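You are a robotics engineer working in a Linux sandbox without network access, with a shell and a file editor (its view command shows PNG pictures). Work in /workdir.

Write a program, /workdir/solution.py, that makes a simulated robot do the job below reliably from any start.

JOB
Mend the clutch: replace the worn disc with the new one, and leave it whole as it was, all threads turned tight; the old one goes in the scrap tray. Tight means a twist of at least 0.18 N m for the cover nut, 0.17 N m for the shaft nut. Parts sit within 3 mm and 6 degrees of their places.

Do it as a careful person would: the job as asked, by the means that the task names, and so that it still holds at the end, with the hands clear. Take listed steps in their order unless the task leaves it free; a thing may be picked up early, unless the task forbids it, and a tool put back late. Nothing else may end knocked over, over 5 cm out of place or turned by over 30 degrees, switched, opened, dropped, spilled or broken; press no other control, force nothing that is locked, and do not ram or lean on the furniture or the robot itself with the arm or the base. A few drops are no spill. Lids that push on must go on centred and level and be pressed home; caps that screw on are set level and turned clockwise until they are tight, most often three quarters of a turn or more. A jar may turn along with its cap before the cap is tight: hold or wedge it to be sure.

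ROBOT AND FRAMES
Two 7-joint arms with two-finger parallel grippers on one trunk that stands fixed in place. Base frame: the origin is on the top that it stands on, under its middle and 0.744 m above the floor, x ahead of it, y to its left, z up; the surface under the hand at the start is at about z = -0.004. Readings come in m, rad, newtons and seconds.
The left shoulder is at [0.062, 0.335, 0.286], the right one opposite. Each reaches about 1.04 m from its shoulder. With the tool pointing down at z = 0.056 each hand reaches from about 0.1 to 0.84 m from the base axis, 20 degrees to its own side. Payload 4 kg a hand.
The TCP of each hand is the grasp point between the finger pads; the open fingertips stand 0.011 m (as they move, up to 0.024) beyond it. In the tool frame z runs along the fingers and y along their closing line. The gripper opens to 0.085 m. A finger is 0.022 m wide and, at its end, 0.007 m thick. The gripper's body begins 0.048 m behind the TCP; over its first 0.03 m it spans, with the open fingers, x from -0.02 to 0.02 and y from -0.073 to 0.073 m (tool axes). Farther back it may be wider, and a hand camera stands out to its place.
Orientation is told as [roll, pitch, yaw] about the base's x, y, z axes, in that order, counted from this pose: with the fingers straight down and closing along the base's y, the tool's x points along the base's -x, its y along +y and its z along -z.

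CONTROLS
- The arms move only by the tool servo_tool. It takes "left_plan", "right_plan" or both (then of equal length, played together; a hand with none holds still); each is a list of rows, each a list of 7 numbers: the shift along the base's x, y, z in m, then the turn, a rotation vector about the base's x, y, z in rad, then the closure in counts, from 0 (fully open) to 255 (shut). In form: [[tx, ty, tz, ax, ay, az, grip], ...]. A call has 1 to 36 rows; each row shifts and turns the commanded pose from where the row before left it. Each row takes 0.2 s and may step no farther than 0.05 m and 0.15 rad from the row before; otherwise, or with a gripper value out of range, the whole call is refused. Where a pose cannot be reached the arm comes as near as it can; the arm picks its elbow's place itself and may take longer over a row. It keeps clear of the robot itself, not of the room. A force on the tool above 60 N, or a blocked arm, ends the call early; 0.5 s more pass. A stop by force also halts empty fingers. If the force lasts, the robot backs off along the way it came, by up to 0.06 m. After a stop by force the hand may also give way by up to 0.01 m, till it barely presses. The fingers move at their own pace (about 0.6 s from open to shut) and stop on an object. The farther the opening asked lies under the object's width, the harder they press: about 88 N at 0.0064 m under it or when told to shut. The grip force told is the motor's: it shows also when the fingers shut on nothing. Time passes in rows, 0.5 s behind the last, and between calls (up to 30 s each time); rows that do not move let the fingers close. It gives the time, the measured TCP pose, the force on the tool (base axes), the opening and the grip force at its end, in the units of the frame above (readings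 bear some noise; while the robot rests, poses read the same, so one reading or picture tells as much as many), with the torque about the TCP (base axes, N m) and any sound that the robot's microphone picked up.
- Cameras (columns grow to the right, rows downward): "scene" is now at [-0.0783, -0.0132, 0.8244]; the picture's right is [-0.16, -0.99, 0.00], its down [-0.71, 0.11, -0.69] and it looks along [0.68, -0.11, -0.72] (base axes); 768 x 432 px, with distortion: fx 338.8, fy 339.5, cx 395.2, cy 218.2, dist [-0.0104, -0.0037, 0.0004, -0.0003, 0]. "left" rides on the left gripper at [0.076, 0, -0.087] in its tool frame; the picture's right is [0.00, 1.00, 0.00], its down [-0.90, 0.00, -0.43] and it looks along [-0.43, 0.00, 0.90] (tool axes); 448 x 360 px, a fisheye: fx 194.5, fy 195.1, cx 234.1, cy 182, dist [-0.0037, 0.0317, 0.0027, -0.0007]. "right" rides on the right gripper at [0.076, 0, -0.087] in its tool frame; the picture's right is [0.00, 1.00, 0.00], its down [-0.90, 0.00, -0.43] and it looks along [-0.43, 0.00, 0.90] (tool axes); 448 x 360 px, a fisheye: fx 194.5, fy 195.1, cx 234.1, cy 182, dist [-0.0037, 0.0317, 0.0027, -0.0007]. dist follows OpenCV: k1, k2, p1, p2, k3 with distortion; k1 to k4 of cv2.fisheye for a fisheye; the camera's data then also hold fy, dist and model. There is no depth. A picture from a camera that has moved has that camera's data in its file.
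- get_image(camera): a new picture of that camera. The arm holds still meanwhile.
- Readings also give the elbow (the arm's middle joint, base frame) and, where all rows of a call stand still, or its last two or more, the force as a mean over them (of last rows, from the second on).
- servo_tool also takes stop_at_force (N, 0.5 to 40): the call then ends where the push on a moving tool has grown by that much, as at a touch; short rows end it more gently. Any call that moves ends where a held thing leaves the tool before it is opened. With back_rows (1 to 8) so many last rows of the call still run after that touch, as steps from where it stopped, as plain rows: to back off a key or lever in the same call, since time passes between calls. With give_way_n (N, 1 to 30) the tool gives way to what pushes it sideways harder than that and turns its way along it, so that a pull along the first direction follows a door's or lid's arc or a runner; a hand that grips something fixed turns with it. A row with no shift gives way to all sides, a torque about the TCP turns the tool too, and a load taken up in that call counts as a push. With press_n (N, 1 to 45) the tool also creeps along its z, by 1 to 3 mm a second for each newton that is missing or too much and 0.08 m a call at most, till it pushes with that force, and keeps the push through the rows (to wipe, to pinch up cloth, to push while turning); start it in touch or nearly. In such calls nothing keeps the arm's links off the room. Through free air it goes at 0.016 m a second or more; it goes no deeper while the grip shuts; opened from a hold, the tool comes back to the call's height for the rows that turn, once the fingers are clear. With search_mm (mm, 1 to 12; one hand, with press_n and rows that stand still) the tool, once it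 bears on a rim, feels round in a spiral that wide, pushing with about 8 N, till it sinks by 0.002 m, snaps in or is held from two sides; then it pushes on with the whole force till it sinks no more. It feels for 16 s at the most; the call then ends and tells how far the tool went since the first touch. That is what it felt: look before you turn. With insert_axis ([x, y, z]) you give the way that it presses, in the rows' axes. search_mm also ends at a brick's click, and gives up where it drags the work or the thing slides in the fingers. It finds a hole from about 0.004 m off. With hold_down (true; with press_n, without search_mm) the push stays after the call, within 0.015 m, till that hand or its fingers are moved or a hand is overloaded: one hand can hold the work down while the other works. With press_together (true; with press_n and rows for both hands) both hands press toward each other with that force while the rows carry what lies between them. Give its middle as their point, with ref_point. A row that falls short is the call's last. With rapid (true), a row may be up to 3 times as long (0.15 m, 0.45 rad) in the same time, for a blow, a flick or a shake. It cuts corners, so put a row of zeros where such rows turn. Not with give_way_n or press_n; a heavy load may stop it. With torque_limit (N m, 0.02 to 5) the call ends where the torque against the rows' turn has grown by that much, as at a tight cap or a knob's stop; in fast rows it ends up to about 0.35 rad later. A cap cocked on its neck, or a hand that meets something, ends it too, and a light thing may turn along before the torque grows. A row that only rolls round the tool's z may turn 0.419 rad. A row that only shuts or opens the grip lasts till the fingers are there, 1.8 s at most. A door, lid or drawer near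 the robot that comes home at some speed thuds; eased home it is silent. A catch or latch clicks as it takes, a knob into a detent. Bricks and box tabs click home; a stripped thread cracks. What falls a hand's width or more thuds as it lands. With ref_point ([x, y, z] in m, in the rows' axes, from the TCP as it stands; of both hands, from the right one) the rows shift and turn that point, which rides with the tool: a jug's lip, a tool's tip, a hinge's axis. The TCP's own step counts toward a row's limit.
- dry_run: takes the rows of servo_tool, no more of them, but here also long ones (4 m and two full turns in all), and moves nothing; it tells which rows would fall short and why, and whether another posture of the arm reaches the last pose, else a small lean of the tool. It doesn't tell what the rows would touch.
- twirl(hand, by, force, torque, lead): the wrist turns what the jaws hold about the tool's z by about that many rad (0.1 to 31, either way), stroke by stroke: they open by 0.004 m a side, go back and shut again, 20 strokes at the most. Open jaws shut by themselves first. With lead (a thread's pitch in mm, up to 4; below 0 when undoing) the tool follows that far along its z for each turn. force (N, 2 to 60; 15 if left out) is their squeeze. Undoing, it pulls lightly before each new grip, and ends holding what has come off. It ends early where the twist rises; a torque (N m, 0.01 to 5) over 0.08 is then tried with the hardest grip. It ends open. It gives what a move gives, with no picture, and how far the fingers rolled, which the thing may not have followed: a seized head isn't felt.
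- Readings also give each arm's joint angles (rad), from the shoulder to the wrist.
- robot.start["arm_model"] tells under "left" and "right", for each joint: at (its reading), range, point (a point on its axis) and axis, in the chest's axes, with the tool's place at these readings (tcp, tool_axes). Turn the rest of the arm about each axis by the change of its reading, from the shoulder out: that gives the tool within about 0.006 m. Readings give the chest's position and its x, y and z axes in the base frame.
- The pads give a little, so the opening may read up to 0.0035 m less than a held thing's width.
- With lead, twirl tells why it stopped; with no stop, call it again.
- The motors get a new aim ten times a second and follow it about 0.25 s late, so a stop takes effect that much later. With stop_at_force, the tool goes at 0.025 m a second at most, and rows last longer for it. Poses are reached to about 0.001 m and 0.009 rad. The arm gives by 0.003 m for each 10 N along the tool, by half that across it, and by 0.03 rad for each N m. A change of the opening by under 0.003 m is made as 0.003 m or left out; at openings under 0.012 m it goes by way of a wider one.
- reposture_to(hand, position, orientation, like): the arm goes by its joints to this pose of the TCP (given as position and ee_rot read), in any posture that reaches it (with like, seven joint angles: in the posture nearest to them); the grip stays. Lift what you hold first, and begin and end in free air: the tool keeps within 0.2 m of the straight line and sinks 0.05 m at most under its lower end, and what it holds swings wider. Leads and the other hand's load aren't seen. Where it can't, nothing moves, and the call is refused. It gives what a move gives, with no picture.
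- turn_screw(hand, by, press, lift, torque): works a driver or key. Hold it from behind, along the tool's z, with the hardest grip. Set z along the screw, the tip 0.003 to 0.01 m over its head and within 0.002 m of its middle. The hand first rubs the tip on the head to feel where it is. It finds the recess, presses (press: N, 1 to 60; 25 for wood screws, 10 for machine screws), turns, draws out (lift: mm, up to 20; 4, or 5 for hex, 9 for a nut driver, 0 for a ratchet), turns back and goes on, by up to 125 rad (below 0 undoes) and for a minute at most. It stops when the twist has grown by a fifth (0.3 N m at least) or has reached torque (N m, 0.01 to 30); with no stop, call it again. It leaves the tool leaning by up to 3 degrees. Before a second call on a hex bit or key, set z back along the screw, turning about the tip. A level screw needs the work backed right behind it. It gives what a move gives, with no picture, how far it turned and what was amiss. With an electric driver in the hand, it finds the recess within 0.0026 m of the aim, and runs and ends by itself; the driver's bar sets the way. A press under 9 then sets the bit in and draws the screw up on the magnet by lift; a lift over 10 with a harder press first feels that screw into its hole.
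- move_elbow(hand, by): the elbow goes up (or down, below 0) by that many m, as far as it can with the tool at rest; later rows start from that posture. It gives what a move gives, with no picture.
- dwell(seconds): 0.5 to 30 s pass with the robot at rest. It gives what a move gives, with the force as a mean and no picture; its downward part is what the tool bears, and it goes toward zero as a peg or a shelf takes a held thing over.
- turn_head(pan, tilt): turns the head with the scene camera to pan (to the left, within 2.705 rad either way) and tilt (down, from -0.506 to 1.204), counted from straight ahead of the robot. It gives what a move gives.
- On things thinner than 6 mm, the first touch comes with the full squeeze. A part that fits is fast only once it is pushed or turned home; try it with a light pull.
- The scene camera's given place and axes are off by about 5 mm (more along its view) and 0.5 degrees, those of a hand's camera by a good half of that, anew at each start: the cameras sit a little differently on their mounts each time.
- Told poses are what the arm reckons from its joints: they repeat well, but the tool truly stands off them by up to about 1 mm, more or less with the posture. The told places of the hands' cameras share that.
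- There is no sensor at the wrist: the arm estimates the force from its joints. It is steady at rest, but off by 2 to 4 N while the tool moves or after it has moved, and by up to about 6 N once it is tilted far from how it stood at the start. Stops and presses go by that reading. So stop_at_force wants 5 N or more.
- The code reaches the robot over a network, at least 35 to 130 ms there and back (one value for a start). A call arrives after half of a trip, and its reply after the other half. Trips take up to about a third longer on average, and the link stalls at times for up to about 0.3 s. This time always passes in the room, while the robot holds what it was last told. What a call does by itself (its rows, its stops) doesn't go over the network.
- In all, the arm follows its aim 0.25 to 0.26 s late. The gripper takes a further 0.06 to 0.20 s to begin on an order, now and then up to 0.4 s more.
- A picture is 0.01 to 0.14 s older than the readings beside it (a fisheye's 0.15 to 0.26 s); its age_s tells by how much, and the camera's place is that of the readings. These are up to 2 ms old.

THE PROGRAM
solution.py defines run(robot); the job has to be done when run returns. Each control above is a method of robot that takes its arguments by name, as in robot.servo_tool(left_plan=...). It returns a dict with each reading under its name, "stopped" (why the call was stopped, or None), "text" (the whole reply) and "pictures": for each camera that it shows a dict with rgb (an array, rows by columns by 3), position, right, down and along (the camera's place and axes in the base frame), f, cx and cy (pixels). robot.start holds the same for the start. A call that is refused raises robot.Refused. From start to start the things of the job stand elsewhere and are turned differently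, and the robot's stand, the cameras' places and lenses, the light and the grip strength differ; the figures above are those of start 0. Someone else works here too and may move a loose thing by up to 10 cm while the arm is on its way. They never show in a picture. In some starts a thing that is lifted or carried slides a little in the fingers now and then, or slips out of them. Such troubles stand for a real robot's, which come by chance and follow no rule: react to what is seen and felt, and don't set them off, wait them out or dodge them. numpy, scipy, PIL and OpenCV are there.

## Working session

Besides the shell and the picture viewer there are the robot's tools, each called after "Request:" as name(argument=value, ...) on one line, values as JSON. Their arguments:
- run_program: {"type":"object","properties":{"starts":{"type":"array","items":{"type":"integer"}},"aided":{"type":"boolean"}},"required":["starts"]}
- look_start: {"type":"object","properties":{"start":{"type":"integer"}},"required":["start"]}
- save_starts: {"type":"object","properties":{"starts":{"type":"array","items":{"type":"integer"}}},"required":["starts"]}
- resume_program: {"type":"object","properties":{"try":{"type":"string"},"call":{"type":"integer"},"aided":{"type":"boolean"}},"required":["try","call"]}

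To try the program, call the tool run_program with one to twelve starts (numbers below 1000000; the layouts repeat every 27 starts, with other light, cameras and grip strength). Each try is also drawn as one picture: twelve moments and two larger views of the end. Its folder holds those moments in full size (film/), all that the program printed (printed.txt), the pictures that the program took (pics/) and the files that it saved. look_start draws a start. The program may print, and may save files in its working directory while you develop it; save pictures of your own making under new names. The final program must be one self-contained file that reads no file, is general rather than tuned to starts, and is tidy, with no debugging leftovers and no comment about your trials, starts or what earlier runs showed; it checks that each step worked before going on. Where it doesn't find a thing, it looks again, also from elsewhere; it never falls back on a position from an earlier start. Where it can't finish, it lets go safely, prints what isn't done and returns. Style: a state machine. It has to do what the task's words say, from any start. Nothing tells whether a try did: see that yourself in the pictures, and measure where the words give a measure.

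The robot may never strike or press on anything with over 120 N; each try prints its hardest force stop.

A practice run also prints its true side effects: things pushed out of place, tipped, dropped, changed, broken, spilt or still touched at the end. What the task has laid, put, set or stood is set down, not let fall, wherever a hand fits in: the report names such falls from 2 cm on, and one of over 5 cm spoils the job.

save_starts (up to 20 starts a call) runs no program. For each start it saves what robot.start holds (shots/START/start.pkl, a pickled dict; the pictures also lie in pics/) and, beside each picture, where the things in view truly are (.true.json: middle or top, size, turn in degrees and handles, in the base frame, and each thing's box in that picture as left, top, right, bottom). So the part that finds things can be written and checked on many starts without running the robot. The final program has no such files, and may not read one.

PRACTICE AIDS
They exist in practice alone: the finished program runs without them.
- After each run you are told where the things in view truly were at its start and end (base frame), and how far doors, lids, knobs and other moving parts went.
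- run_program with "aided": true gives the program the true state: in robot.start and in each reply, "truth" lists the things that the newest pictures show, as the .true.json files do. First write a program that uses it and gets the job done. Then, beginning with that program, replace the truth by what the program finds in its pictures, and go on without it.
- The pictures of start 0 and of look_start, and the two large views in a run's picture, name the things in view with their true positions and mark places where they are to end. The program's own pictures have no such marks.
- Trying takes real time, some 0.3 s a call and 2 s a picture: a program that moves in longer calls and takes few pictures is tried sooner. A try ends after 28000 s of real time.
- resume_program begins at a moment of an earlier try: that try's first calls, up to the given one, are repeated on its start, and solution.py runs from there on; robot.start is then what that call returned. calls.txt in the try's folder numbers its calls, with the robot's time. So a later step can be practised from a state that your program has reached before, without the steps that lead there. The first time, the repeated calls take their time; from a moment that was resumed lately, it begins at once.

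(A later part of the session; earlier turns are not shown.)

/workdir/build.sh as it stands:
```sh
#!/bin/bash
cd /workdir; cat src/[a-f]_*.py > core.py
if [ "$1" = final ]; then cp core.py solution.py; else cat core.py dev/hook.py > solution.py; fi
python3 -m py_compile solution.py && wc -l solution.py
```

```bash
cd /workdir && cat src/c_room.py && cat src/d_arm.py && cat src/e_parts.py
```

```text
# ---------------------------------------------------------------------------------- the bench

class Room:
    """What stands on the bench: all space through which no camera has seen the bench's green."""

    CELL = 0.01

    def __init__(self):
        self.floor = level_grid([0.5, 0.0, 0.0], 0.65, 0.95, self.CELL)
        self.heights = np.arange(0.0, CLUTTER_TOP + 0.001, self.CELL)
        self.solid = np.ones((len(self.heights),) + self.floor.shape[:2], bool)
        self.known = np.zeros(self.floor.shape[:2], bool)
        self.distance = self.bare = None

    def carve(self, view):
        margin = cv2.distanceTransform((view.masks["bench"] > 0).astype(np.uint8), cv2.DIST_L2, 3)
        for layer, height in zip(self.solid, self.heights):
            points = self.floor + height * UP
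            pixel = np.linalg.norm(points - view.origin, axis=-1) / view.lens["f"]
            layer &= (view.sample(margin, points) - 1) * pixel < 0.004
        self.distance = None

    def explain(self, place, radius):
        """Takes a thing out of the map that is kept track of by itself."""
        self.known |= apart(self.floor, place) < radius
        self.distance = None

    def update(self):
        green = ndimage.binary_opening(~self.solid[0], iterations=2)
        bench = np.zeros(green.shape, np.uint8)
        cv2.fillConvexPoly(bench, cv2.convexHull(cv2.findNonZero(green.astype(np.uint8))), 1)
        bench = ndimage.binary_erosion(bench, iterations=2)
        footed = ndimage.binary_dilation(self.solid[:5].all(0) & bench & ~self.known, iterations=2)
        self.top = (self.solid * self.heights[:, None, None]).max(0) * (footed & ~self.known)
        layers = np.arange(0.0, CLUTTER_TOP + 0.15, self.CELL)[:, None, None]
        self.distance = ndimage.distance_transform_edt((layers > self.top) | (self.top == 0)) * self.CELL
        self.bare = ndimage.distance_transform_edt(~self.solid[0] & bench) * self.CELL

    def cells(self, points):
        return np.moveaxis((points - self.floor[0, 0]) / self.CELL, -1, 0)

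    def gap(self, points):
        """The distance from each point to the nearest thing in the map."""
        if self.distance is None:
            self.update()
        x, y, z = self.cells(points)
        return ndimage.map_coordinates(self.distance, [z, x, y], order=1, mode="nearest")

    def clearance(self, arm, poses, columns, load=None):
        """The least gap between the arm at each pose and the map or the columns (x, y, radius, top).

        It is -1 where a pose is out of reach. The load is given by its radius and its depth under the TCP.
        """
        centres, radii, reached = arm.balls(poses)
        if load:
            rim = np.vstack([share * load[0] * unit(np.arange(10) * np.pi / 5) for share in (0.4, 1)])
            centres = np.concatenate([centres, poses[..., None, :3] + rim - load[1] * UP], -2)
            radii = np.concatenate([radii, np.zeros(len(rim))])
        gap = self.gap(centres)
        for x, y, radius, top in columns:
            beside, above = apart(centres, (x, y)) - radius, centres[..., 2] - top
            gap = np.minimum(gap, np.where(np.minimum(beside, above) > 0, np.hypot(beside, above),
                                           np.maximum(beside, above)))
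        return np.where(reached, (gap - radii).min(-1), -1.0)

    def free_radius(self, points):
        """How far the bench is bare around each point."""
        if self.distance is None:
            self.update()
        return ndimage.map_coordinates(self.bare, self.cells(points)[:2], order=1)


# ---------------------------------------------------------------------------------- the arms
# A pose is [x, y, z, heading, tilt, roll] of the TCP: the fingers lean by tilt toward heading,
# and with no roll the hand's camera is on that side. More roll is counter-clockwise from above.

DOWN = np.diag([-1.0, 1.0, -1.0])
HAND_BALLS = np.array([(0, 0, -0.31, 0.048), (0, 0, -0.26, 0.042), (0, 0, -0.21, 0.04),
                       (0, 0, -0.16, 0.042), (0, 0, -0.11, 0.04), (0.076, 0, -0.087, 0.026),
                       (0, 0.045, -0.06, 0.028), (0, -0.045, -0.06, 0.028),
                       (0, 0.025, 0.0, 0.022), (0, -0.025, 0.0, 0.022)])


def tool_axes(poses):
    angles = np.stack([np.pi + poses[..., 5], -poses[..., 4], poses[..., 3]], -1)
    turns = Rotation.from_euler("zyz", angles.reshape(-1, 3)).as_matrix()
    return (turns @ DOWN).reshape(poses.shape[:-1] + (3, 3))


def finger_line(poses):
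    return unit(poses[..., 3]) * np.sin(poses[..., 4:5]) - UP * np.cos(poses[..., 4:5])


def changed(pose, rise=0.0, roll=0.0):
    return pose + np.array([0, 0, rise, 0, 0, roll])


class Slipped(Trouble):
    """What the hand held has left it."""


class Arm:
    """One arm: its geometry, and its moves with checks on how they went."""

    def __init__(self, robot, side):
        self.robot, self.side, self.shoulder = robot, side, SHOULDERS[side]
        self.reply = robot.start
        self.aim, self.aim_axes = self.tcp, self.axes       # what the robot was last told
        self.pose = None
        self.opening = FULL_OPEN
        self.load = None                                    # width of what the fingers hold
        self.camera_error = np.zeros(6)                     # shift and turn, in the tool's axes

    def reading(self, name):
        return np.array(self.reply[f"{self.side}_{name}"], float)

    @property
    def tcp(self):
        return self.reading("position")

    @property
    def axes(self):
        return Rotation.from_euler("xyz", self.reading("ee_rot")).as_matrix() @ DOWN

    def azimuth(self, points):
        line = np.asarray(points)[..., :3] - self.shoulder
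        return np.arctan2(line[..., 1], line[..., 0])

    def facing(self, tcp, tilt=0.0):
        return np.array([*tcp, self.azimuth(tcp), tilt, 0.0])

    # Geometry, with the elbow up.

    def balls(self, poses):
        """Balls that enclose arm and hand (centres, radii), and whether each pose can be reached."""
        axes = tool_axes(poses)
        wrist = poses[..., :3] - WRIST_TO_TCP * axes[..., 2]
        span = np.linalg.norm(wrist - self.shoulder, axis=-1, keepdims=True)
        along = (wrist - self.shoulder) / span
        across = UP - along * along[..., 2:]
        across /= np.linalg.norm(across, axis=-1, keepdims=True)
        foot = (UPPER_ARM ** 2 - FOREARM ** 2 + span ** 2) / (2 * span)
        elbow = self.shoulder + foot * along + np.sqrt(np.maximum(UPPER_ARM ** 2 - foot ** 2, 0)) * across
        straight = ((wrist - elbow) * axes[..., 2]).sum(-1) > FOREARM * np.cos(WRIST_BEND)
        reached = (span[..., 0] > REACH[0]) & (span[..., 0] < REACH[1] + 1e-4) & straight
        links = [self.shoulder + t * (elbow - self.shoulder) for t in (0.55, 0.7, 0.85, 1.0)]
        links += [elbow + t * (wrist - elbow) for t in np.arange(1, 8) / 8]
        hand = poses[..., None, :3] + HAND_BALLS[:, :3] @ np.swapaxes(axes, -1, -2)
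        radii = np.concatenate([[0.048] * 4, np.linspace(0.047, 0.04, 7), HAND_BALLS[:, 3]])
        return np.concatenate([np.stack(links, -2), hand], -2), radii, reached

    def to_polar(self, pose):
        """The pose with x and y replaced by the wrist's distance and azimuth from the shoulder."""
        wrist = pose[..., :3] - WRIST_TO_TCP * finger_line(pose)
        return np.concatenate([np.stack([apart(wrist, self.shoulder), self.azimuth(wrist)], -1), pose[..., 2:]], -1)

    def from_polar(self, polar):
        """The reverse of to_polar, with the hand drawn in where it would be out of reach."""
        hand = WRIST_TO_TCP * finger_line(polar)
        rise = polar[..., 2] - hand[..., 2] - self.shoulder[2]
        radius = np.minimum(polar[..., 0], np.sqrt(np.maximum(REACH[1] ** 2 - rise ** 2, 0)))
        tcp = self.shoulder + radius[..., None] * unit(polar[..., 1]) + hand
        return np.concatenate([tcp[..., :2], polar[..., 2:]], -1)

    def drawn_in(self, pose):
        return self.from_polar(self.to_polar(pose))

    def legs(self, goal, height):
        """The way to goal by rising to height, swinging across and sinking: up to three runs of poses."""
        start, end = self.to_polar(self.pose), self.to_polar(goal)
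        corners = [start, changed(start, height - start[2]), changed(end, height - end[2]), end]
        legs = []
        for a, b in zip(corners, corners[1:]):
            for count in range(1, 200):
                leg = self.from_polar(np.linspace(a, b, count + 1))
                shift, turn = self.steps(leg[:, :3], tool_axes(leg))
                if (np.linalg.norm(shift, axis=1).max() < 0.04 and np.linalg.norm(turn, axis=1).max() < 0.13
                        and abs(a - b)[3:].max() < 0.3 * count):
                    break
            if abs(a - b).max() > 1e-4:
                legs.append(leg[1:])
        return legs

    @staticmethod
    def steps(places, axes):
        turns = axes[1:] @ np.swapaxes(axes[:-1], 1, 2)
        return np.diff(places, axis=0), Rotation.from_matrix(turns).as_rotvec()

    # Moves.

    def send(self, shifts, turns, **options):
        """Plays rows. Returns whether they were cut short."""
        closure = float(np.clip(255 * (1 - self.opening / FULL_OPEN), 0, 255))
        for first in range(0, len(shifts), 36):
            rows = np.hstack([shifts, turns])[first:first + 36]
            plan = [[*map(float, row), closure] for row in rows]
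            self.reply = self.robot.servo_tool(**{f"{self.side}_plan": plan}, **options)
            self.aim = self.aim + rows[:, :3].sum(0)
            for row in rows:
                self.aim_axes = Rotation.from_rotvec(row[3:]).as_matrix() @ self.aim_axes
            short = bool(self.reply["stopped"]) or np.linalg.norm(self.aim - self.tcp) > 0.008
            if self.load and not self.holds(self.load):
                self.load = None
                self.take_stock()
                raise Slipped("it slipped out of the fingers")
            if short or "press_n" in options:
                self.take_stock("stop_at_force" in options)
                return short
        return False

    def take_stock(self, height_only=False):
        """After a stop the robot's aim is where the tool has got to."""
        if height_only:
            self.aim[2] = self.pose[2] = self.tcp[2]
            return
        self.aim, self.aim_axes = self.tcp, self.axes
        if self.pose is not None:
            unrolled = tool_axes(changed(self.pose, roll=-self.pose[5])).T @ self.axes
            self.pose = np.array([*self.tcp, *self.pose[3:5], np.arctan2(-unrolled[1, 0], unrolled[0, 0])])

    def follow(self, poses):
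        self.pose = poses[-1].copy()
        steps = self.steps(np.vstack([self.aim, poses[:, :3]]), np.vstack([[self.aim_axes], tool_axes(poses)]))
        if self.send(*steps):
            raise Trouble(f"the {self.side} arm could not go on")

    def line(self, pose, step=0.035):
        count = max(np.linalg.norm(pose[:3] - self.pose[:3]) / step, abs(pose - self.pose)[3:].sum() / 0.12)
        self.follow(np.linspace(self.pose, pose, int(count) + 2)[1:])

    def settle(self, pose):
        """Goes to a pose in free air, and takes out what the arm misses it by."""
        self.line(pose)
        for _ in range(2):
            twist = Rotation.from_matrix(tool_axes(pose) @ self.axes.T).magnitude()
            if apart(self.tcp, pose) < 0.0003 and twist < 0.005:
                break
            self.aim, self.aim_axes = self.tcp, self.axes
            self.line(pose)

    def creep(self, height, force=7.0):
        """Goes gently straight up or down to height. Returns whether it met something."""
        rise = height - self.pose[2]
        count = min(int(abs(rise) / 0.005) + 1, 36)
        self.pose = changed(self.pose, rise)
        return self.send(np.tile(UP * rise / count, (count, 1)), np.zeros((count, 3)), stop_at_force=force)

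    def feel_for_hole(self):
        self.wait(rows=2, press_n=8, search_mm=4, insert_axis=[0, 0, -1])

    def roll(self, angle, rise=0.0, step=0.41, **options):
        """Rolls an upright hand about its own axis. Returns whether it was stopped."""
        count = int(abs(angle) / step) + 1
        axis = np.tile(-self.aim_axes[:, 2] / count, (count, 1))
        self.pose = changed(self.pose, rise, angle)
        return self.send(axis * rise, axis * angle, **options)

    def wait(self, rows=1, **options):
        return self.send(np.zeros((rows, 3)), np.zeros((rows, 3)), **options)

    def open(self, opening):
        self.load, self.opening = None, min(opening, FULL_OPEN)
        self.wait()

    def grip(self, width, squeeze):
        """Shuts on a thing of that width. The more squeeze, the harder."""
        self.opening = width - squeeze
        for _ in range(2):
            self.wait()
            if self.holds(width):
                return
        raise Trouble("the fingers did not find it")

    def holds(self, width):
        return self.reading("finger_force") > 5 and -0.0042 < self.reading("opening") - width < 0.004

    def unfold(self, pose):
        """From wherever the arm starts, up and into the elbow-up posture at pose."""
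        rise = max(0.42 - self.tcp[2], 0.0)
        count = int(rise / 0.04) + 1
        self.send(np.tile(UP * rise / count, (count, 1)), np.zeros((count, 3)))
        x, y, z = pose[:3] - WRIST_TO_TCP * finger_line(pose) - self.shoulder
        span = np.linalg.norm([x, y, z])
        elbow = np.arccos((span ** 2 - UPPER_ARM ** 2 - FOREARM ** 2) / (2 * UPPER_ARM * FOREARM))
        lift = np.arccos(z / span) - np.arctan2(FOREARM * np.sin(elbow), UPPER_ARM + FOREARM * np.cos(elbow))
        swing = np.arctan2(y, x) * (1 if self.side == "right" else -1)
        joints = [swing, lift, 0, elbow, 0, np.pi - pose[4] - lift - elbow, 0]
        self.reply = self.robot.reposture_to(
            hand=self.side, position=pose[:3].tolist(), like=[float(q) for q in joints],
            orientation=Rotation.from_matrix(tool_axes(pose) @ DOWN).as_euler("xyz").tolist())
        self.pose = pose.copy()
        self.take_stock()

    def look(self):
        """A picture from the hand's camera, placed with what is known of the camera's error."""
        self.wait()
        view = View(self.robot.get_image(camera=self.side)["pictures"][self.side])
        view.mount(self.axes, self.camera_error)
        view.hide_fingers(self.tcp, self.reading("opening"))
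        return view


# ---------------------------------------------------------------------------------- the parts

@dataclass(eq=False)
class Part:
    """A round part. Heights count from its foot, and a place is the middle of its foot."""

    name: str
    colour: str
    seat: float                 # height of its foot above the bench when it is fitted
    height: float
    width: float                # of its top, where the fingers take it
    bore: float                 # radius
    floor: float                # the fingers stay above this height
    skirt: float = 0.0          # radius of a wider lower part
    ears: float = 0.0           # how far ears stand out from its axis
    slack: float = 0.006        # it is in place when it has sunk to within this of its seat
    tilt: float = 0.0           # of the tool, to take it off or to fit it
    pitch: float = 0.0
    state: str = "fitted"       # or loose, held, lost, scrapped
    home: np.ndarray = None
    place: np.ndarray = None
    spot: np.ndarray = None     # room on the bench that is kept for it

    def scaled(self, size):
        lengths = ("seat", "height", "width", "bore", "floor", "skirt", "ears", "slack")
        return replace(self, **{name: size * getattr(self, name) for name in lengths})

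    @property
    def radius(self):
        return max(self.width / 2, self.skirt)

    @property
    def extent(self):
        return max(self.radius, self.ears)

    @property
    def circles(self):
        """The round edges that show from above, as (radius, height)."""
        return [(self.width / 2, self.height), (self.bore, self.height)] + [(self.skirt, SKIRT)] * (self.skirt > 0)

    @property
    def rings(self):
        """The pattern that it makes when it stands on the bench."""
        inner, height = (self.skirt / 2, SKIRT) if self.skirt else (self.bore + 0.001, 0.7 * self.height)
        return [(self.colour, 0.5, inner, 0.9 * self.radius, height), ("bench", -1.0, 0.0, 0.8 * self.radius, height),
                ("bench", 0.7, self.radius + 0.007, self.radius + 0.016, height)]

    def grasp(self, places, headings, tilt):
        """The poses in which the fingers hold it at places."""
        poses = np.zeros(np.shape(headings) + (6,))
        poses[..., 3], poses[..., 4] = headings, tilt
        tips = places + UP * (self.floor + FINGER_WIDTH / 2 * abs(np.sin(tilt))) + 0.003 * np.sign(tilt) * unit(headings)
        poses[..., :3] = tips - finger_tip(self.width) * finger_line(poses)
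        return poses


SKIRT = 0.006                   # thickness of the discs' flanges and of the cover's edge
COVER_NUT = Part("cover nut", "grey", 0.0545, 0.021, 0.026, 0.003, 0.0115, slack=0.0085, pitch=0.001)
NEW_DISC = Part("new disc", "amber", 0.036, 0.022, 0.028, 0.008, 0.008, skirt=0.047, tilt=LEAN, state="loose")
STACK = [Part("shaft nut", "red", 0.128, 0.016, 0.032, 0.0043, 0.004, slack=0.0108, pitch=0.00125),
         Part("pulley", "grey", 0.110, 0.018, 0.058, 0.008, 0.004),
         Part("spacer", "amber", 0.098, 0.012, 0.028, 0.008, 0.002),
         COVER_NUT, COVER_NUT,
         Part("cover", "grey", 0.048, 0.050, 0.0436, 0.008, 0.040, skirt=0.062, ears=0.091, slack=0.003),
         Part("spring", "blue", 0.058, 0.018, 0.026, 0.009, 0.002, tilt=LEAN),
         replace(NEW_DISC, name="worn disc", colour="grey", state="fitted")]
```

```bash
cd /workdir && cat src/f_job.py | head -400
```

```text
# ---------------------------------------------------------------------------------- the job

TOUR = [(0.42, 0.42), (0.70, 0.45), (0.72, 0.12), (0.48, 0.10), (0.27, 0.13)]      # of the left hand
SECOND_TOUR = [(0.22, 0.62), (0.55, 0.68), (0.85, 0.30), (0.85, 0.0), (0.60, 0.25), (0.30, 0.33)]
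SWINGS = np.radians([0, 15, -15, 30, -30, 50, -50, 75, -75, 100, -100, 125, -125])
TILTS = [-0.5, -0.35, 0.0, 0.2, 0.3, 0.38, LEAN, 0.54, 0.61, 0.68, 0.75, 0.85]
HOVER = 0.055
FIRM, HARD = 0.005, 0.007       # how far under a part's width the fingers are told to shut


class Job:
    """The state machine: each state is a method that returns the next one."""

    def __init__(self, robot):
        self.robot = robot
        self.room = Room()
        self.arms = [Arm(robot, side) for side in SHOULDERS]
        self.green = {}                     # the bench's tone in each camera
        self.views = []
        self.worker = self.arm = None       # the arm that works at the clutch; the one now in use
        self.axis = self.tray = None        # places on the bench
        self.tray_side, self.size = None, 1.0
        self.new_disc = NEW_DISC.scaled(0.96)
        self.parts, self.agenda = [], []    # the agenda lists (part, the state it is to get into)
        self.part = self.grasp = None       # the part at hand; (arm, tilt) with which it is held
        self.offset = self.marked = None    # where its foot is, and appeared at first, in the tool's axes
        self.failures = 0

    def run(self):
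        state = self.survey
        while state:
            try:
                state = state()
            except (Trouble, self.robot.Refused) as trouble:
                state = self.after(state, trouble)

    def after(self, state, trouble):
        """The state that follows a step that did not work."""
        print(f"{state.__name__}{' ' + self.part.name if self.part else ''}: {trouble}")
        self.failures += 1
        if isinstance(trouble, Slipped):
            self.part.state, self.part.place = "lost", self.on_bench(self.arm.tcp)
        if state == self.give_up:
            return None
        return self.recover if self.failures <= 8 else self.give_up

    # ---- States: looking at the work.

    def survey(self):
        """Looks over the bench, maps it, and finds the clutch, the new disc and the tray."""
        for arm in self.arms:
            arm.open(FULL_OPEN)
            arm.unfold(self.rest_pose(arm))
        views = {"scene": []}
        for tilt in (0.75, 1.15):
            self.robot.turn_head(pan=0.0, tilt=tilt)
            views["scene"].append(View(self.robot.get_image(camera="scene")["pictures"]["scene"]))
        for tour in (TOUR, SECOND_TOUR):
            for arm in self.arms:
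                views.setdefault(arm.side, []).extend(self.tour(arm, tour))
            for camera, taken in views.items():
                self.green[camera] = bench_tone(taken)
                for view in taken:
                    view.name_colours(self.green[camera])
            self.views = sum(views.values(), [])
            found = [match_rings(self.views, rings, np.array([0.5, 0, 0]), 0.6, 0.85, 0.005)
                     for rings in (CLUTCH_RINGS, self.new_disc.rings, TRAY_RINGS)]
            if min(score for _, score in found) > 0.75:
                break
        else:
            raise Trouble("the clutch, the new disc and the tray are not all to be seen")
        self.axis, self.new_disc.place, self.tray = (place for place, _ in found)
        for view in self.views:
            self.room.carve(view)
        for place, radius in ((self.axis, 0.11), (self.new_disc.place, 0.065), (self.tray, 0.11)):
            self.room.explain(place, radius)
        above = min(self.views, key=lambda view: apart(view.origin, self.tray) + (view.lens["model"] != "fisheye"))
        self.tray_side = fit_tray(above, self.tray, np.arange(0.116, 0.17, 0.004))[1] or 0.14
        self.worker = min(self.arms, key=lambda arm: apart(arm.shoulder, self.axis))
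        return self.measure

    def measure(self):
        """Finds the three nuts from close by, the camera's error with them, and the heights by touch."""
        arm = self.use(self.worker)
        arm.open(FULL_OPEN)
        above = arm.facing(self.axis + 0.205 * UP)
        aside = np.append(0.07 * unit(above[3] + np.pi / 2), np.zeros(3))
        leaning = self.best_pose(STACK[-1], (arm, LEAN), self.axis + 0.17 * UP)[0]
        views = []
        for pose in (leaning, above + aside, above - aside, changed(above, roll=2.1), changed(above, roll=-2.1)):
            self.travel(arm, arm.drawn_in(pose))
            views.append(self.look(arm))
            self.room.carve(views[-1])
        guess = match_rings(views[:1], CLUTCH_RINGS[:2], self.axis, 0.06, 0.06, 0.001)[0] + 0.136 * UP
        tops = adjust(views, [guess], [SHAFT_NUT_FACE], 0.014)[0]
        tops = [tops[0], *find_studs(views, tops[0])]
        for reach in (0.005, 0.002):
            tops, error, misfit = adjust(views, tops, [SHAFT_NUT_FACE] + [COVER_NUT_FACE] * 2, reach)
        self.size = apart(tops[1], tops[2]) / (2 * STUD_RADIUS)
        if misfit > 0.5 or abs(self.size - 1) > 0.15 or apart(tops[1:].mean(0), tops[0]) > 0.003:
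            raise Trouble("what is seen there does not fit the clutch")
        arm.camera_error = error
        self.axis = tops[0] - NUT_TOP * self.size * UP
        self.lay_out(tops[1:])
        other = self.other(arm)
        if self.work_cost(other) < self.work_cost(arm) - 0.5:
            self.worker = other
            return self.measure

        nut = self.parts[0]
        arm.open(nut.width + 0.012)
        self.travel(arm, self.over_clutch(nut.grasp(nut.home, above[3], 0.0), nut))
        touched = arm.creep(nut.home[2] + finger_tip(arm.opening) - 0.008)
        bench = arm.tcp[2] - finger_tip(arm.reading("opening")) - PULLEY_TOP * self.size
        if not touched or abs(bench - self.axis[2]) > 0.007:
            raise Trouble("the pulley is not felt where it is seen")
        arm.line(changed(arm.pose, 0.004))
        self.axis[2] = self.tray[2] = self.new_disc.place[2] = bench
        self.lay_out(tops[1:])
        for part in sorted(self.parts[:-2], key=lambda part: -part.extent):
            part.spot = self.plan(part, {(arm, part.tilt): 0.0}, "loose")[1]
        worn, *rest = self.parts[-2::-1]
        self.agenda = [(part, "loose") for part in rest[::-1]] + [(worn, "scrapped")]
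        self.agenda += [(part, "fitted") for part in [self.new_disc] + rest]
        return self.choose

    def lay_out(self, studs):
        """Makes the list of parts, at the measured size and places."""
        self.new_disc = replace(NEW_DISC.scaled(self.size), place=self.new_disc.place)
        self.parts = [part.scaled(self.size) for part in STACK] + [self.new_disc]
        for part in self.parts:
            part.home = self.axis + part.seat * UP
        for nut, stud in zip(self.cover_nuts, studs):
            nut.home[:2] = stud[:2]
        for part in self.parts[:-1]:
            part.place = part.home.copy()

    def work_cost(self, arm):
        return sum(self.best_pose(part, (arm, part.tilt), part.home)[1] for part in self.parts)

    # ---- States: the work itself.

    def choose(self):
        """Takes the next thing on the agenda."""
        while self.agenda and self.agenda[0][0].state == self.agenda[0][1]:
            self.agenda.pop(0)
            self.failures = 0
        if not self.agenda:
            return self.finish
        self.part = self.agenda[0][0]
        return {"fitted": self.take_off, "loose": self.pick_up, "held": self.deliver, "lost": self.search,
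                "started": self.tighten}[self.part.state]

    def take_off(self):
        """Takes a part off the clutch and lifts it clear."""
        part, arm = self.part, self.use(self.worker)
        pose = self.pose_at_clutch(part, part.place)
        self.reach_in(part, pose)
        if part.pitch:
            pose = self.centre_on(part, pose)
            for other in [part] if part in self.cover_nuts else set(self.parts) - set(self.cover_nuts):
                other.home[:2] = other.place[:2] if other is part else part.place[:2]
                if other.state == "fitted":
                    other.place[:2] = part.place[:2]
            self.unscrew(part, pose)
        else:
            arm.grip(part.width, HARD)
        self.take_hold(part, arm, part.tilt)
        if arm.creep(self.clear_height(part, arm.pose), force=25):
            raise Trouble("it sticks")
        return self.choose

    def pick_up(self):
        """Looks at a loose part, takes it and lifts it."""
        part = self.part
        grasps = [(arm, tilt) for arm in self.arms for tilt in TILTS]
        starts = {grasp: self.best_pose(part, grasp, part.place)[1] for grasp in grasps}
        arm, tilt = grasp = self.plan(part, starts, self.agenda[0][1])[0]
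        self.use(arm).open(FULL_OPEN)
        self.travel(arm, arm.drawn_in(changed(self.best_pose(part, grasp, part.place)[0], HOVER)))
        view, expected = self.look(arm), part.place
        part.place = self.find(part, [view], (0.015, 0.13))
        if apart(part.place, expected) > 0.015:
            return self.choose
        pose = self.best_pose(part, grasp, part.place, reach_only=True)[0]
        if part.ears:
            pose[5] = self.roll_along(find_ears(view, part.place, part), pose)
        arm.open(part.width + 0.02)
        self.travel(arm, changed(pose, part.height - part.floor + 0.012), direct=True)
        arm.settle(changed(pose, part.height - part.floor + 0.004))
        if arm.creep(pose[2]):
            raise Trouble("the fingers met something on the way down")
        if tilt == 0:
            self.centre_on(part, pose)
        else:
            arm.grip(part.width, HARD)
        self.take_hold(part, arm, tilt)
        arm.line(changed(arm.pose, 0.02), step=0.015)
        return self.deliver

    def deliver(self):
        """Decides where the held part goes: to its goal, or first onto the bench."""
        wanted = self.agenda[0][1]
        spot = self.plan(self.part, {self.grasp: 0.0}, wanted)[1]
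        if spot is not None:
            self.part.spot = spot
            return self.park
        return self.scrap if wanted == "scrapped" else self.fit

    def park(self):
        """Stands the held part on its spot on the bench."""
        part = self.part
        pose = self.best_pose(part, self.grasp, part.spot)[0]
        self.travel(self.arm, self.arm.drawn_in(changed(pose, HOVER)))
        self.set_down(pose)
        part.state = "loose"
        return self.choose

    def scrap(self):
        """Lays the worn disc in the middle of the tray, and sees that it is there."""
        part, arm = self.part, self.arm
        pose = self.best_pose(part, self.grasp, self.tray)[0]
        self.travel(arm, arm.drawn_in(changed(pose, HOVER)))
        expected, middle = self.tray, fit_tray(self.look(arm), self.tray, [self.tray_side])[0]
        self.tray = self.look_for(TRAY_RINGS, expected) if middle is None else middle
        if apart(self.tray, expected) > 0.015:
            return self.deliver
        self.set_down(self.best_pose(part, self.grasp, self.tray, reach_only=True)[0])
        part.state = "scrapped"
        return self.choose

    def fit(self):
        """Lowers the held part onto its shaft or stud."""
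        part, arm = self.part, self.arm
        pose = self.pose_at_clutch(part, part.home)
        self.travel(arm, self.over_clutch(pose, part))
        view = self.look(arm)
        if np.linalg.norm(self.seen_in_hand(view) - self.marked) > 0.001:
            print(f"the {part.name} has slid in the fingers: taking it anew")
            return self.retake
        if part.ears:
            turn = self.stud_angle - find_ear_holes(view, arm.tcp + arm.axes @ self.offset, self.stud_angle, self.size)
            pose[5] += turn
        pose[:3] = part.home - tool_axes(pose) @ self.offset
        entry = changed(pose, self.clear_height(part, pose) - pose[2] - 0.006)
        arm.settle(entry)
        self.sink_into_place(part, pose)
        if part.pitch:
            self.find_thread(part, pose)
            part.state = "started"
            return self.tighten
        arm.open(part.width + 0.012)
        part.state, part.place = "fitted", part.home.copy()
        self.withdraw()
        return self.choose

    def retake(self):
        """Puts the held part down again, to get a new hold on it."""
        self.part.spot = self.plan(self.part, {self.grasp: 0.0}, "loose")[1]
        return self.park

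    def tighten(self):
        """Runs a nut down stroke by stroke, until its twist is felt in three short strokes in a row."""
        nut, arm = self.part, self.use(self.worker)
        pose = self.pose_at_clutch(nut, nut.home + 0.0015 * UP)
        if apart(arm.pose, pose) > 0.005 or arm.pose[2] > pose[2] + 0.015:
            self.reach_in(nut, pose)
        low, high = self.roll_range(pose)
        twists = []
        for stroke in range(int(75 / (high - low)) + 12):
            arm.open(nut.width + 0.009)
            seated = len(twists) > 0 and max(twists[-2:]) > 0.16
            start = min(max(arm.pose[5], low + 0.35), high) if seated else high
            turn = 0.35 if seated else high - low
            arm.roll(start - arm.pose[5])
            arm.line(changed(pose, roll=start))
            arm.grip(nut.width, HARD if len(twists) > 1 and twists[-1] < TIGHT + 0.06 else FIRM)
            arm.roll(-turn, -nut.pitch * turn / (2 * np.pi), step=0.09 if seated else 0.41, torque_limit=0.5)
            loaded = arm.reading("torque")[2]
            arm.open(nut.width + 0.009)
            twist = loaded - arm.reading("torque")[2]
            twists = twists + [twist] if seated or stroke * (high - low) > 35 else [twist]
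            if len(twists) > 3 and np.mean(twists[-3:]) > TIGHT and min(twists[-3:]) > 0.2:
                break
        else:
            raise Trouble("it does not get tight")
        arm.roll(-arm.pose[5])
        nut.state, nut.place = "fitted", nut.home.copy()
        self.withdraw()
        return self.choose

    def search(self):
        """Looks for a part that has slipped away or is not where it was."""
        self.part.place = self.look_for(self.part.rings, self.part.place)
        self.part.state = "loose"
        return self.choose

    def recover(self):
        """Gets the hand out of the way after a step that did not work."""
        if not self.agenda:
            return self.measure if self.worker else self.survey
        if not self.arm.load and self.part.state != "held":
            self.arm.open(self.part.width + 0.012)
        self.withdraw()
        return self.retake if self.arm.load else self.choose

    def finish(self):
        for arm in self.arms:
            self.rest(arm)
        print("The new disc is in, the nuts are tight and the worn disc lies in the scrap tray.")

    def give_up(self):
        """Lets go safely, and tells what is left undone."""
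        left = [f"{part.name} is not {state}" for part, state in self.agenda] or ["nothing was taken apart"]
        print("Not done:", "; ".join(left))
        if self.arm and self.arm.pose is not None:
            if self.arm.load:
                self.arm.creep(self.axis[2])
            self.arm.open(self.arm.reading("opening") + 0.012)
            self.withdraw()
            self.rest(self.arm)

    # ---- Steps at the clutch.

    @property
    def cover_nuts(self):
        return [part for part in self.parts if part.name == COVER_NUT.name]

    @property
    def stud_angle(self):
        x, y, _ = self.cover_nuts[1].home - self.cover_nuts[0].home
        return np.arctan2(y, x)

    @staticmethod
    def roll_along(angle, pose):
        """The roll at which the fingers close along a level direction."""
        return (angle - pose[3] - 0.3) % np.pi - np.pi / 2 + 0.3

    def pose_at_clutch(self, part, place):
        pose = self.best_pose(part, (self.worker, part.tilt), place)[0]
        if part.tilt == 0:
            pose[3] = self.worker.azimuth(pose)
        if part.ears:
            pose[5] = self.roll_along(self.stud_angle, pose)
        return pose

    def clear_height(self, part, pose):
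        """The TCP's height at which the held part is just clear of what it goes on."""
        top = part.seat + 0.012 if part in self.cover_nuts else SHAFT_TOP * self.size
        return self.axis[2] + top + 0.01 + part.grasp(np.zeros(3), pose[3], pose[4])[2]

    def over_clutch(self, pose, part):
        """The pose above pose in which hand and part can move across the clutch."""
        height = self.axis[2] + NUT_TOP * self.size + 0.012 + part.grasp(np.zeros(3), pose[3], pose[4])[2]
        return self.worker.drawn_in(changed(pose, height - pose[2]))

    def reach_in(self, part, pose):
        """Brings the open fingers around a part on the clutch."""
        arm = self.worker
        arm.open(part.width + (0.01 if part.pitch else 0.014))
        if apart(arm.pose, pose) > 0.002 or abs(arm.pose[2] - pose[2]) > 0.01:
            self.travel(arm, self.over_clutch(pose, part))
            arm.settle(changed(pose, part.height - part.floor + 0.005))
        if arm.creep(pose[2]):
            raise Trouble("the fingers met something on the way down")

    def withdraw(self):
        """Raises the hand from a part: over the clutch, clear of it."""
        arm = self.arm
        height = arm.pose[2] + 0.03
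        if apart(arm.pose, self.axis) < 0.12:
            height = max(self.over_clutch(arm.pose, self.part)[2], arm.pose[2])
        arm.line(changed(arm.pose, min(0.03, height - arm.pose[2])), step=0.02)
        arm.line(arm.drawn_in(changed(arm.pose, height - arm.pose[2])), step=0.02)

    def roll_range(self, pose):
        """How far the hand can roll both ways at a nut."""
        rolls = np.linspace(0, ROLL, 15)
        limits = []
        for way in (-1, 1):
            poses = np.array([changed(pose, 0.01, way * roll) for roll in rolls])
            free = np.cumprod(self.room.clearance(self.worker, poses, POSTS) > 0).sum()
            limits.append(way * rolls[max(free - 1, 4)])
        return limits

    def comes_free(self):
        """Whether the gripped nut follows a light pull."""
        arm, start = self.worker, self.worker.tcp[2]
        arm.line(changed(arm.pose, start + 0.003 - arm.pose[2]))
        if arm.tcp[2] - start > 0.0018:
            return True
        arm.line(changed(arm.pose, -0.003))
        return False

    def unscrew(self, nut, pose):
        """Turns the gripped nut until it comes free, and ends holding it."""
        arm = self.worker
        low, high = self.roll_range(pose)
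        for _ in range(int(70 / (high - low)) + 1):
```

```bash
cd /workdir && cat src/f_job.py | tail -n +401; cat dev/hook.py
```

```text
            turn = high - arm.pose[5]
            rise = nut.pitch * turn / (2 * np.pi)
            arm.roll(turn, rise)
            pose[2] += rise
            nut.place[2] += rise
            if self.comes_free():
                nut.place[2] += 0.003
                return
            arm.open(nut.width + 0.009)
            arm.roll(low - high)
            arm.line(changed(pose, roll=low - pose[5]))
            arm.grip(nut.width, HARD)
        raise Trouble("it does not come off")

    def sink_into_place(self, part, pose):
        """Lowers the held part to its seat, or a nut to its thread, feeling for the way where it catches."""
        arm = self.worker
        for attempt in range(6):
            arm.creep(pose[2] - 0.006)
            left = arm.pose[2] - pose[2]
            if left < part.slack:
                return
            if part.ears and left < 0.02 and attempt % 2 == 0:
                self.wiggle()
            else:
                arm.feel_for_hole()
        raise Trouble("it does not go into place")

    def wiggle(self):
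        """Turns the cover to and fro under a light push, until its ears drop over the studs."""
        arm = self.worker
        start, middle = arm.tcp[2], arm.pose[5]
        arm.line(changed(arm.pose, -0.003))
        for turn in (0.012, -0.012, 0.025, -0.025, 0.04, -0.04, 0.055, -0.055, 0.0):
            arm.roll(middle + turn - arm.pose[5], step=0.008)
            if start - arm.tcp[2] > 0.0015:
                return

    def find_thread(self, nut, pose):
        """Turns a nut that rests on its stud, without letting go, until the thread holds it."""
        arm = self.worker
        low, high = self.roll_range(pose)
        for attempt in range(5):
            arm.roll(high - arm.pose[5])
            arm.creep(pose[2])
            if attempt % 2:
                arm.feel_for_hole()
            arm.line(changed(arm.pose, -0.0015))
            arm.roll(low - arm.pose[5], -nut.pitch * (high - low) / (2 * np.pi))
            if not self.comes_free():
                return
        raise Trouble("the thread does not take")

    # ---- Steps with a part in the fingers.

    def centre_on(self, part, pose):
        """Grips across and then along: this centres a loose part, and tells where a fixed one is."""
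        arm, pose = self.arm, pose.copy()
        opening = arm.opening
        for roll in (-np.pi / 2, 0.0):
            arm.open(opening)
            arm.roll(pose[5] + roll - arm.pose[5])
            arm.line(changed(pose, roll=roll))
            arm.grip(part.width, HARD)
            closing = arm.axes[:2, 1]
            pose[:2] += closing * ((arm.tcp - pose[:3])[:2] @ closing)
        part.place[:2] = pose[:2]
        return pose

    def take_hold(self, part, arm, tilt):
        """Notes how the gripped part sits in the fingers."""
        self.grasp, arm.load, part.state = (arm, tilt), part.width, "held"
        self.offset = arm.axes.T @ (part.place - arm.tcp)
        self.marked = self.seen_in_hand(self.look(arm))
        if tilt:
            self.offset = self.marked * [1, 0, 1]

    def seen_in_hand(self, view):
        arm = self.arm
        return arm.axes.T @ (view.fit_circles(arm.tcp + arm.axes @ self.offset, self.part.circles, 0.008) - arm.tcp)

    def set_down(self, pose):
        """Lowers the held part until it stands, lets go and draws back."""
        part, arm = self.part, self.arm
        arm.line(changed(pose, 0.028))
        if not arm.creep(pose[2] - 0.012, force=6):
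            raise Trouble("nothing is felt under it")
        part.place = self.on_bench(arm.tcp + arm.axes @ self.offset)
        arm.open(part.width + 0.014)
        self.withdraw()

    # ---- Looking.

    def look(self, arm):
        view = arm.look()
        view.name_colours(self.green[arm.side])
        return view

    def tour(self, arm, stops):
        """Pictures from above the clutter at stops, which are mirrored for the right arm."""
        views = []
        for x, y in stops:
            self.fly(arm, arm.drawn_in(arm.facing([x, y * np.sign(arm.shoulder[1]), 0.38], 0.55)))
            views.append(arm.look())
        self.fly(arm, self.rest_pose(arm))
        return views

    def find(self, part, views, reaches):
        """The place of a loose part in views, near where it was."""
        for reach in reaches:
            half = reach + part.radius + 0.02
            place, score = match_rings(views, part.rings, part.place, half, half, 0.002, reach)
            if score > 0.68:
                return views[-1].fit_circles(place, part.circles, 0.005)
        part.state = "lost"
        raise Trouble("it is not where it was")

    def look_for(self, rings, around):
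        """The place of a pattern near around, looked for from several sides."""
        views = []
        for offset in ((0, 0, 0), (0, 0.15, 0), (0, -0.15, 0), (-0.15, 0, 0), (0.12, 0, 0)):
            arm = self.arm if self.arm.load else self.use(min(self.arms, key=lambda a: apart(a.shoulder, around)))
            if not arm.load:
                arm.open(FULL_OPEN)
            self.travel(arm, arm.drawn_in(arm.facing(around * [1, 1, 0] + offset + 0.36 * UP, LEAN)))
            views.append(self.look(arm))
            place, score = match_rings(views, rings, around, 0.45, 0.45, 0.003)
            if score > 0.75 and len(views) > 1:
                return place
        raise Trouble("it is nowhere to be seen")

    # ---- Planning.

    def on_bench(self, point):
        return np.array([point[0], point[1], self.axis[2]])

    def columns(self, but=None, clutch=True):
        """The tall things that are not in the map."""
        x, y, z = self.axis
        columns = POSTS + [(x, y, 0.03, z + 0.145 * self.size), (x, y, 0.095, z + 0.077 * self.size)] * clutch
        for part in self.parts:
            place = part.place if part.state == "loose" else part.spot
            if part is not but and part.height > 0.03 and place is not None:
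                columns.append((*place[:2], part.width / 2, z + part.height))
        return columns

    def best_pose(self, part, grasp, places, reach_only=False):
        """For each place, the roomiest pose in which grasp holds the part there, and its cost."""
        arm, tilt = grasp
        places = np.asarray(places)
        poses = part.grasp(places[..., None, :], arm.azimuth(places)[..., None] + SWINGS, tilt)
        trials = [poses, arm.drawn_in(changed(poses, HOVER))] + [changed(poses, roll=-np.pi / 2)] * (tilt == 0)
        columns = self.columns(but=part, clutch=bool(np.all(places[..., 2] < self.axis[2] + 0.02)))
        room = self.room.clearance(arm, np.stack(trials), columns).min(0)
        cost = np.maximum(GOOD_CLEARANCE - room, 0) + 0.002 * (abs(SWINGS) + abs(tilt - part.tilt))
        if tilt == 0:
            cost = cost + (abs(SWINGS) > 1)
        if reach_only and cost.min() < 0.5:
            cost = cost + abs(poses[..., 3] - arm.pose[3])
        best = cost.argmin(-1)[..., None]
        return np.take_along_axis(poses, best[..., None], -2)[..., 0, :], np.take_along_axis(cost, best, -1)[..., 0]

    def free_spots(self, part):
        """Places on the bare bench with room for the part and for fingers around it."""
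        spots = level_grid(self.axis, 0.6, 0.7, 0.02).reshape(-1, 3)
        spots = spots[self.room.free_radius(spots) > max(part.radius + 0.012, 0.035)]
        others = [(self.axis, 0.098 * self.size), (self.tray, 0.71 * self.tray_side)]
        for other in self.parts:
            place = other.place if other.state == "loose" else other.spot
            if other is not part and place is not None:
                others.append((place, other.extent))
        for place, extent in others:
            spots = spots[apart(spots, place) > extent + part.extent + (0.015 if part.ears else 0.028)]
        return spots

    def plan(self, part, starts, wanted):
        """How to bring a part to its goal: (grasp, spot on the bench to put it down first or None).

        starts gives the cost of taking it with each grasp.
        """
        if wanted == "scrapped":
            grasps = [(arm, tilt) for arm in self.arms for tilt in TILTS]
            ends = {grasp: self.best_pose(part, grasp, self.tray)[1] for grasp in grasps}
        else:
            ends = {(self.worker, part.tilt): 0.0}
        starts, ends = ({grasp: cost for grasp, cost in costs.items() if cost < min(costs.values()) + 0.03}
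                        for costs in (starts, ends))
        ways = [(starts[grasp] + ends[grasp], grasp, None) for grasp in starts if grasp in ends and wanted != "loose"]
        if min([way[0] for way in ways], default=1.0) > 0.01:
            spots = self.free_spots(part)
            there = {grasp: self.best_pose(part, grasp, spots)[1] for grasp in {*starts, *ends}}
            onward = np.min([ends[grasp] + there[grasp] for grasp in ends], axis=0) + 0.02 * apart(spots, self.axis)
            for grasp in starts if len(spots) else []:
                costs = starts[grasp] + there[grasp] + onward + 0.005
                ways.append((costs.min(), grasp, spots[costs.argmin()]))
        cost, grasp, spot = min(ways, key=lambda way: way[0], default=(1.0, None, None))
        if cost > 0.15:
            raise Trouble("there is no way to bring it there")
        return grasp, spot

    # ---- Travelling.

    def other(self, arm):
        return self.arms[1 - self.arms.index(arm)]

    def use(self, arm):
        """Makes way for an arm."""
        if self.arm is not arm:
            self.rest(self.other(arm))
        self.arm = arm
        return arm

    @staticmethod
    def rest_pose(arm):
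        return arm.facing(arm.shoulder * [1, 1, 0] + 0.42 * unit(1.2 * np.sign(arm.shoulder[1])) + 0.42 * UP, 0.3)

    def rest(self, arm):
        if apart(arm.pose, self.rest_pose(arm)) > 0.02:
            self.travel(arm, self.rest_pose(arm))

    @staticmethod
    def fly(arm, goal):
        """Moves above all clutter."""
        for leg in arm.legs(goal, max(arm.pose[2], goal[2])):
            arm.follow(leg)

    def travel(self, arm, goal, direct=False):
        """Goes to a pose by the lowest way that keeps clear of things."""
        if direct:
            return arm.line(goal)
        load = None
        if arm.load:
            load = (self.part.extent, self.part.grasp(np.zeros(3), 0.0, self.grasp[1])[2])
        lowest, columns, ways = max(arm.pose[2], goal[2]), self.columns(but=self.part), []
        for height in np.arange(lowest, max(lowest, 0.42) + 0.001, 0.025):
            legs = arm.legs(goal, height)
            room = self.room.clearance(arm, np.vstack(legs + [goal[None]]), columns, load)
            ways.append(((np.maximum(GOOD_CLEARANCE - room, 0) ** 2).sum() + 0.004 * height, room.min(), legs))
        _, room, legs = min(ways, key=lambda way: way[0])
        if room < -0.5:
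            raise Trouble("there is no way for the arm")
        for leg in legs:
            arm.follow(leg)


def run(robot):
    Job(robot).run()


# ======== development hook ========
import builtins as _b, pickle as _pk, time as _time, traceback as _tb
_log = open('log.txt', 'w'); _rec = []; _J = [None]; _T = {}
np.set_printoptions(suppress=True, linewidth=200)
def _w(*a): _b.print(*a, file=_log, flush=True)
def print(*a): _w('!!', *a); _b.print(*a)
def _mm(v): return '[' + ' '.join('%.1f' % (1000 * x) for x in np.ravel(v)) + ']'
def _truth(name, near=None):
    ts = [t for t in _T.get('now', []) if t['name'] == name and 'centre' in t]
    if not ts: return ''
    t = min(ts, key=lambda t: apart(t['centre'], near)) if near is not None else ts[0]
    return 'T%s y%s t%s' % (_mm([*t['centre'][:2], t['foot_top_z'][0]]), t['yaw'], t.get('tilt'))
_NAMES = {'pulley': 'belt pulley', 'spacer': 'spacer collar', 'cover': 'clutch cover', 'spring': 'clutch spring'}
class _Robot:
    def __init__(s, r): s.r = r; s.start = r.start; s.Refused = r.Refused; s.n = 0; s.t = 0; s.pics = 0
    def __getattr__(s, name):
        def call(**k):
            s.n += 1
            try: o = getattr(s.r, name)(**k)
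            except s.r.Refused as e: _w('  #%d REFUSED' % s.n, name, e); raise
            if o.get('truth'): _T['now'] = o['truth']
            _rec.append((name, k, {a: ({c: {x: y for x, y in p.items() if x != 'rgb'} for c, p in b.items()} if a == 'pictures' else b) for a, b in o.items()}))
            J = _J[0]
            if name == 'get_image':
                s.pics += 1; _w('  #%d pic %d %s' % (s.n, s.pics, k['camera'])); return o
            s.t = o['time_s']
            h = 'left' if 'left_plan' in k else 'right' if 'right_plan' in k else k.get('hand')
            if h:
                plan = np.array(k.get(h + '_plan', [[0] * 7])); opt = ' '.join('%s=%s' % (a[:6], b) for a, b in k.items() if 'plan' not in a and name == 'servo_tool')
                tr = _truth(_NAMES.get(J.part.name, J.part.name), o[h + '_position']) if J and J.part else ''
                ex = {a: b for a, b in o.items() if not a.startswith(('left_', 'right_', 'chest', 'head')) and a not in ('text', 'truth', 'pictures', 'time_s', 'stopped') and b}
                _w('  #%d %.0f %s n%d d%s r%.2f %s> p%s F%s Tz%.2f w%.1f g%.0f q7 %.1f e%s %s %s %s' % (s.n, s.t, h[0], len(plan), _mm(plan[:, :3].sum(0)), plan[:, 5].sum(), opt, _mm(o[h + '_position']), o[h + '_force'], o[h + '_torque'][2], o[h + '_opening'] * 1000, o[h + '_finger_force'], o[h + '_joint angles'][6], np.round(o[h + '_elbow'], 2), tr, (o['stopped'] or '')[:110], ex or ''))
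            return o
        return call
def _state(f):
    def g(self):
        _w('== %s %s t=%.0f call %d' % (f.__name__, self.part.name if self.part else '', self.robot.t, self.robot.n))
        r = f(self)
        if f.__name__ == 'survey': _w('  found', _mm(self.axis), _mm(self.new_disc.place), _mm(self.tray), self.tray_side)
        if f.__name__ == 'measure': _w('  size %.3f' % self.size, _mm(self.axis), _mm(self.worker.camera_error), [(p.name, _mm(p.home[:2]), None if p.spot is None else _mm(p.spot[:2])) for p in self.parts])
        return r
    g.__name__ = f.__name__
    return g
for _n in 'survey measure take_off pick_up deliver park scrap fit retake tighten search recover finish give_up'.split() + list(globals().get('_MORE', [])):
    if hasattr(Job, _n): setattr(Job, _n, _state(getattr(Job, _n)))
def _show(owner, name, fmt):
    f = getattr(owner, name) if owner else globals()[name]
    def g(*a, **k):
        r = f(*a, **k); _w('  ..', name, fmt(r, a)); return r
    setattr(owner, name, g) if owner else globals().__setitem__(name, g)
_show(Job, 'seen_in_hand', lambda r, a: _mm(r) + ' offset ' + _mm(a[0].offset))
_show(Job, 'centre_on', lambda r, a: _mm(r[:3]) + ' from ' + _mm(a[2][:3]))
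_show(Job, 'find', lambda r, a: _mm(r))
_show(Job, 'roll_range', lambda r, a: np.round(r, 1))
_show(Job, 'plan', lambda r, a: (a[1].name, r[0][0].side, r[0][1], None if r[1] is None else _mm(r[1])))
_show(None, 'match_rings', lambda r, a: _mm(r[0]) + ' %.2f' % r[1])
_show(None, 'adjust', lambda r, a: _mm(r[0]) + ' %.2f' % r[2])
_show(None, 'fit_tray', lambda r, a: r)
_show(None, 'find_ear_holes', lambda r, a: '%.2f deg off' % np.degrees(r - a[2]))
_run = run
def run(robot):
    r = _Robot(robot); _J[0] = J = Job(r)
    try: J.run()
    except Exception: _w(_tb.format_exc()); raise
    finally: _pk.dump((dict(robot.start, pictures=None), _rec), open('rec.pkl', 'wb'))
```

```bash
cd /workdir && ./build.sh && ls runs | tail -5
```

```text
1326 solution.py
012_start3
012_start4
013_start0
013_start1
013_start3
```

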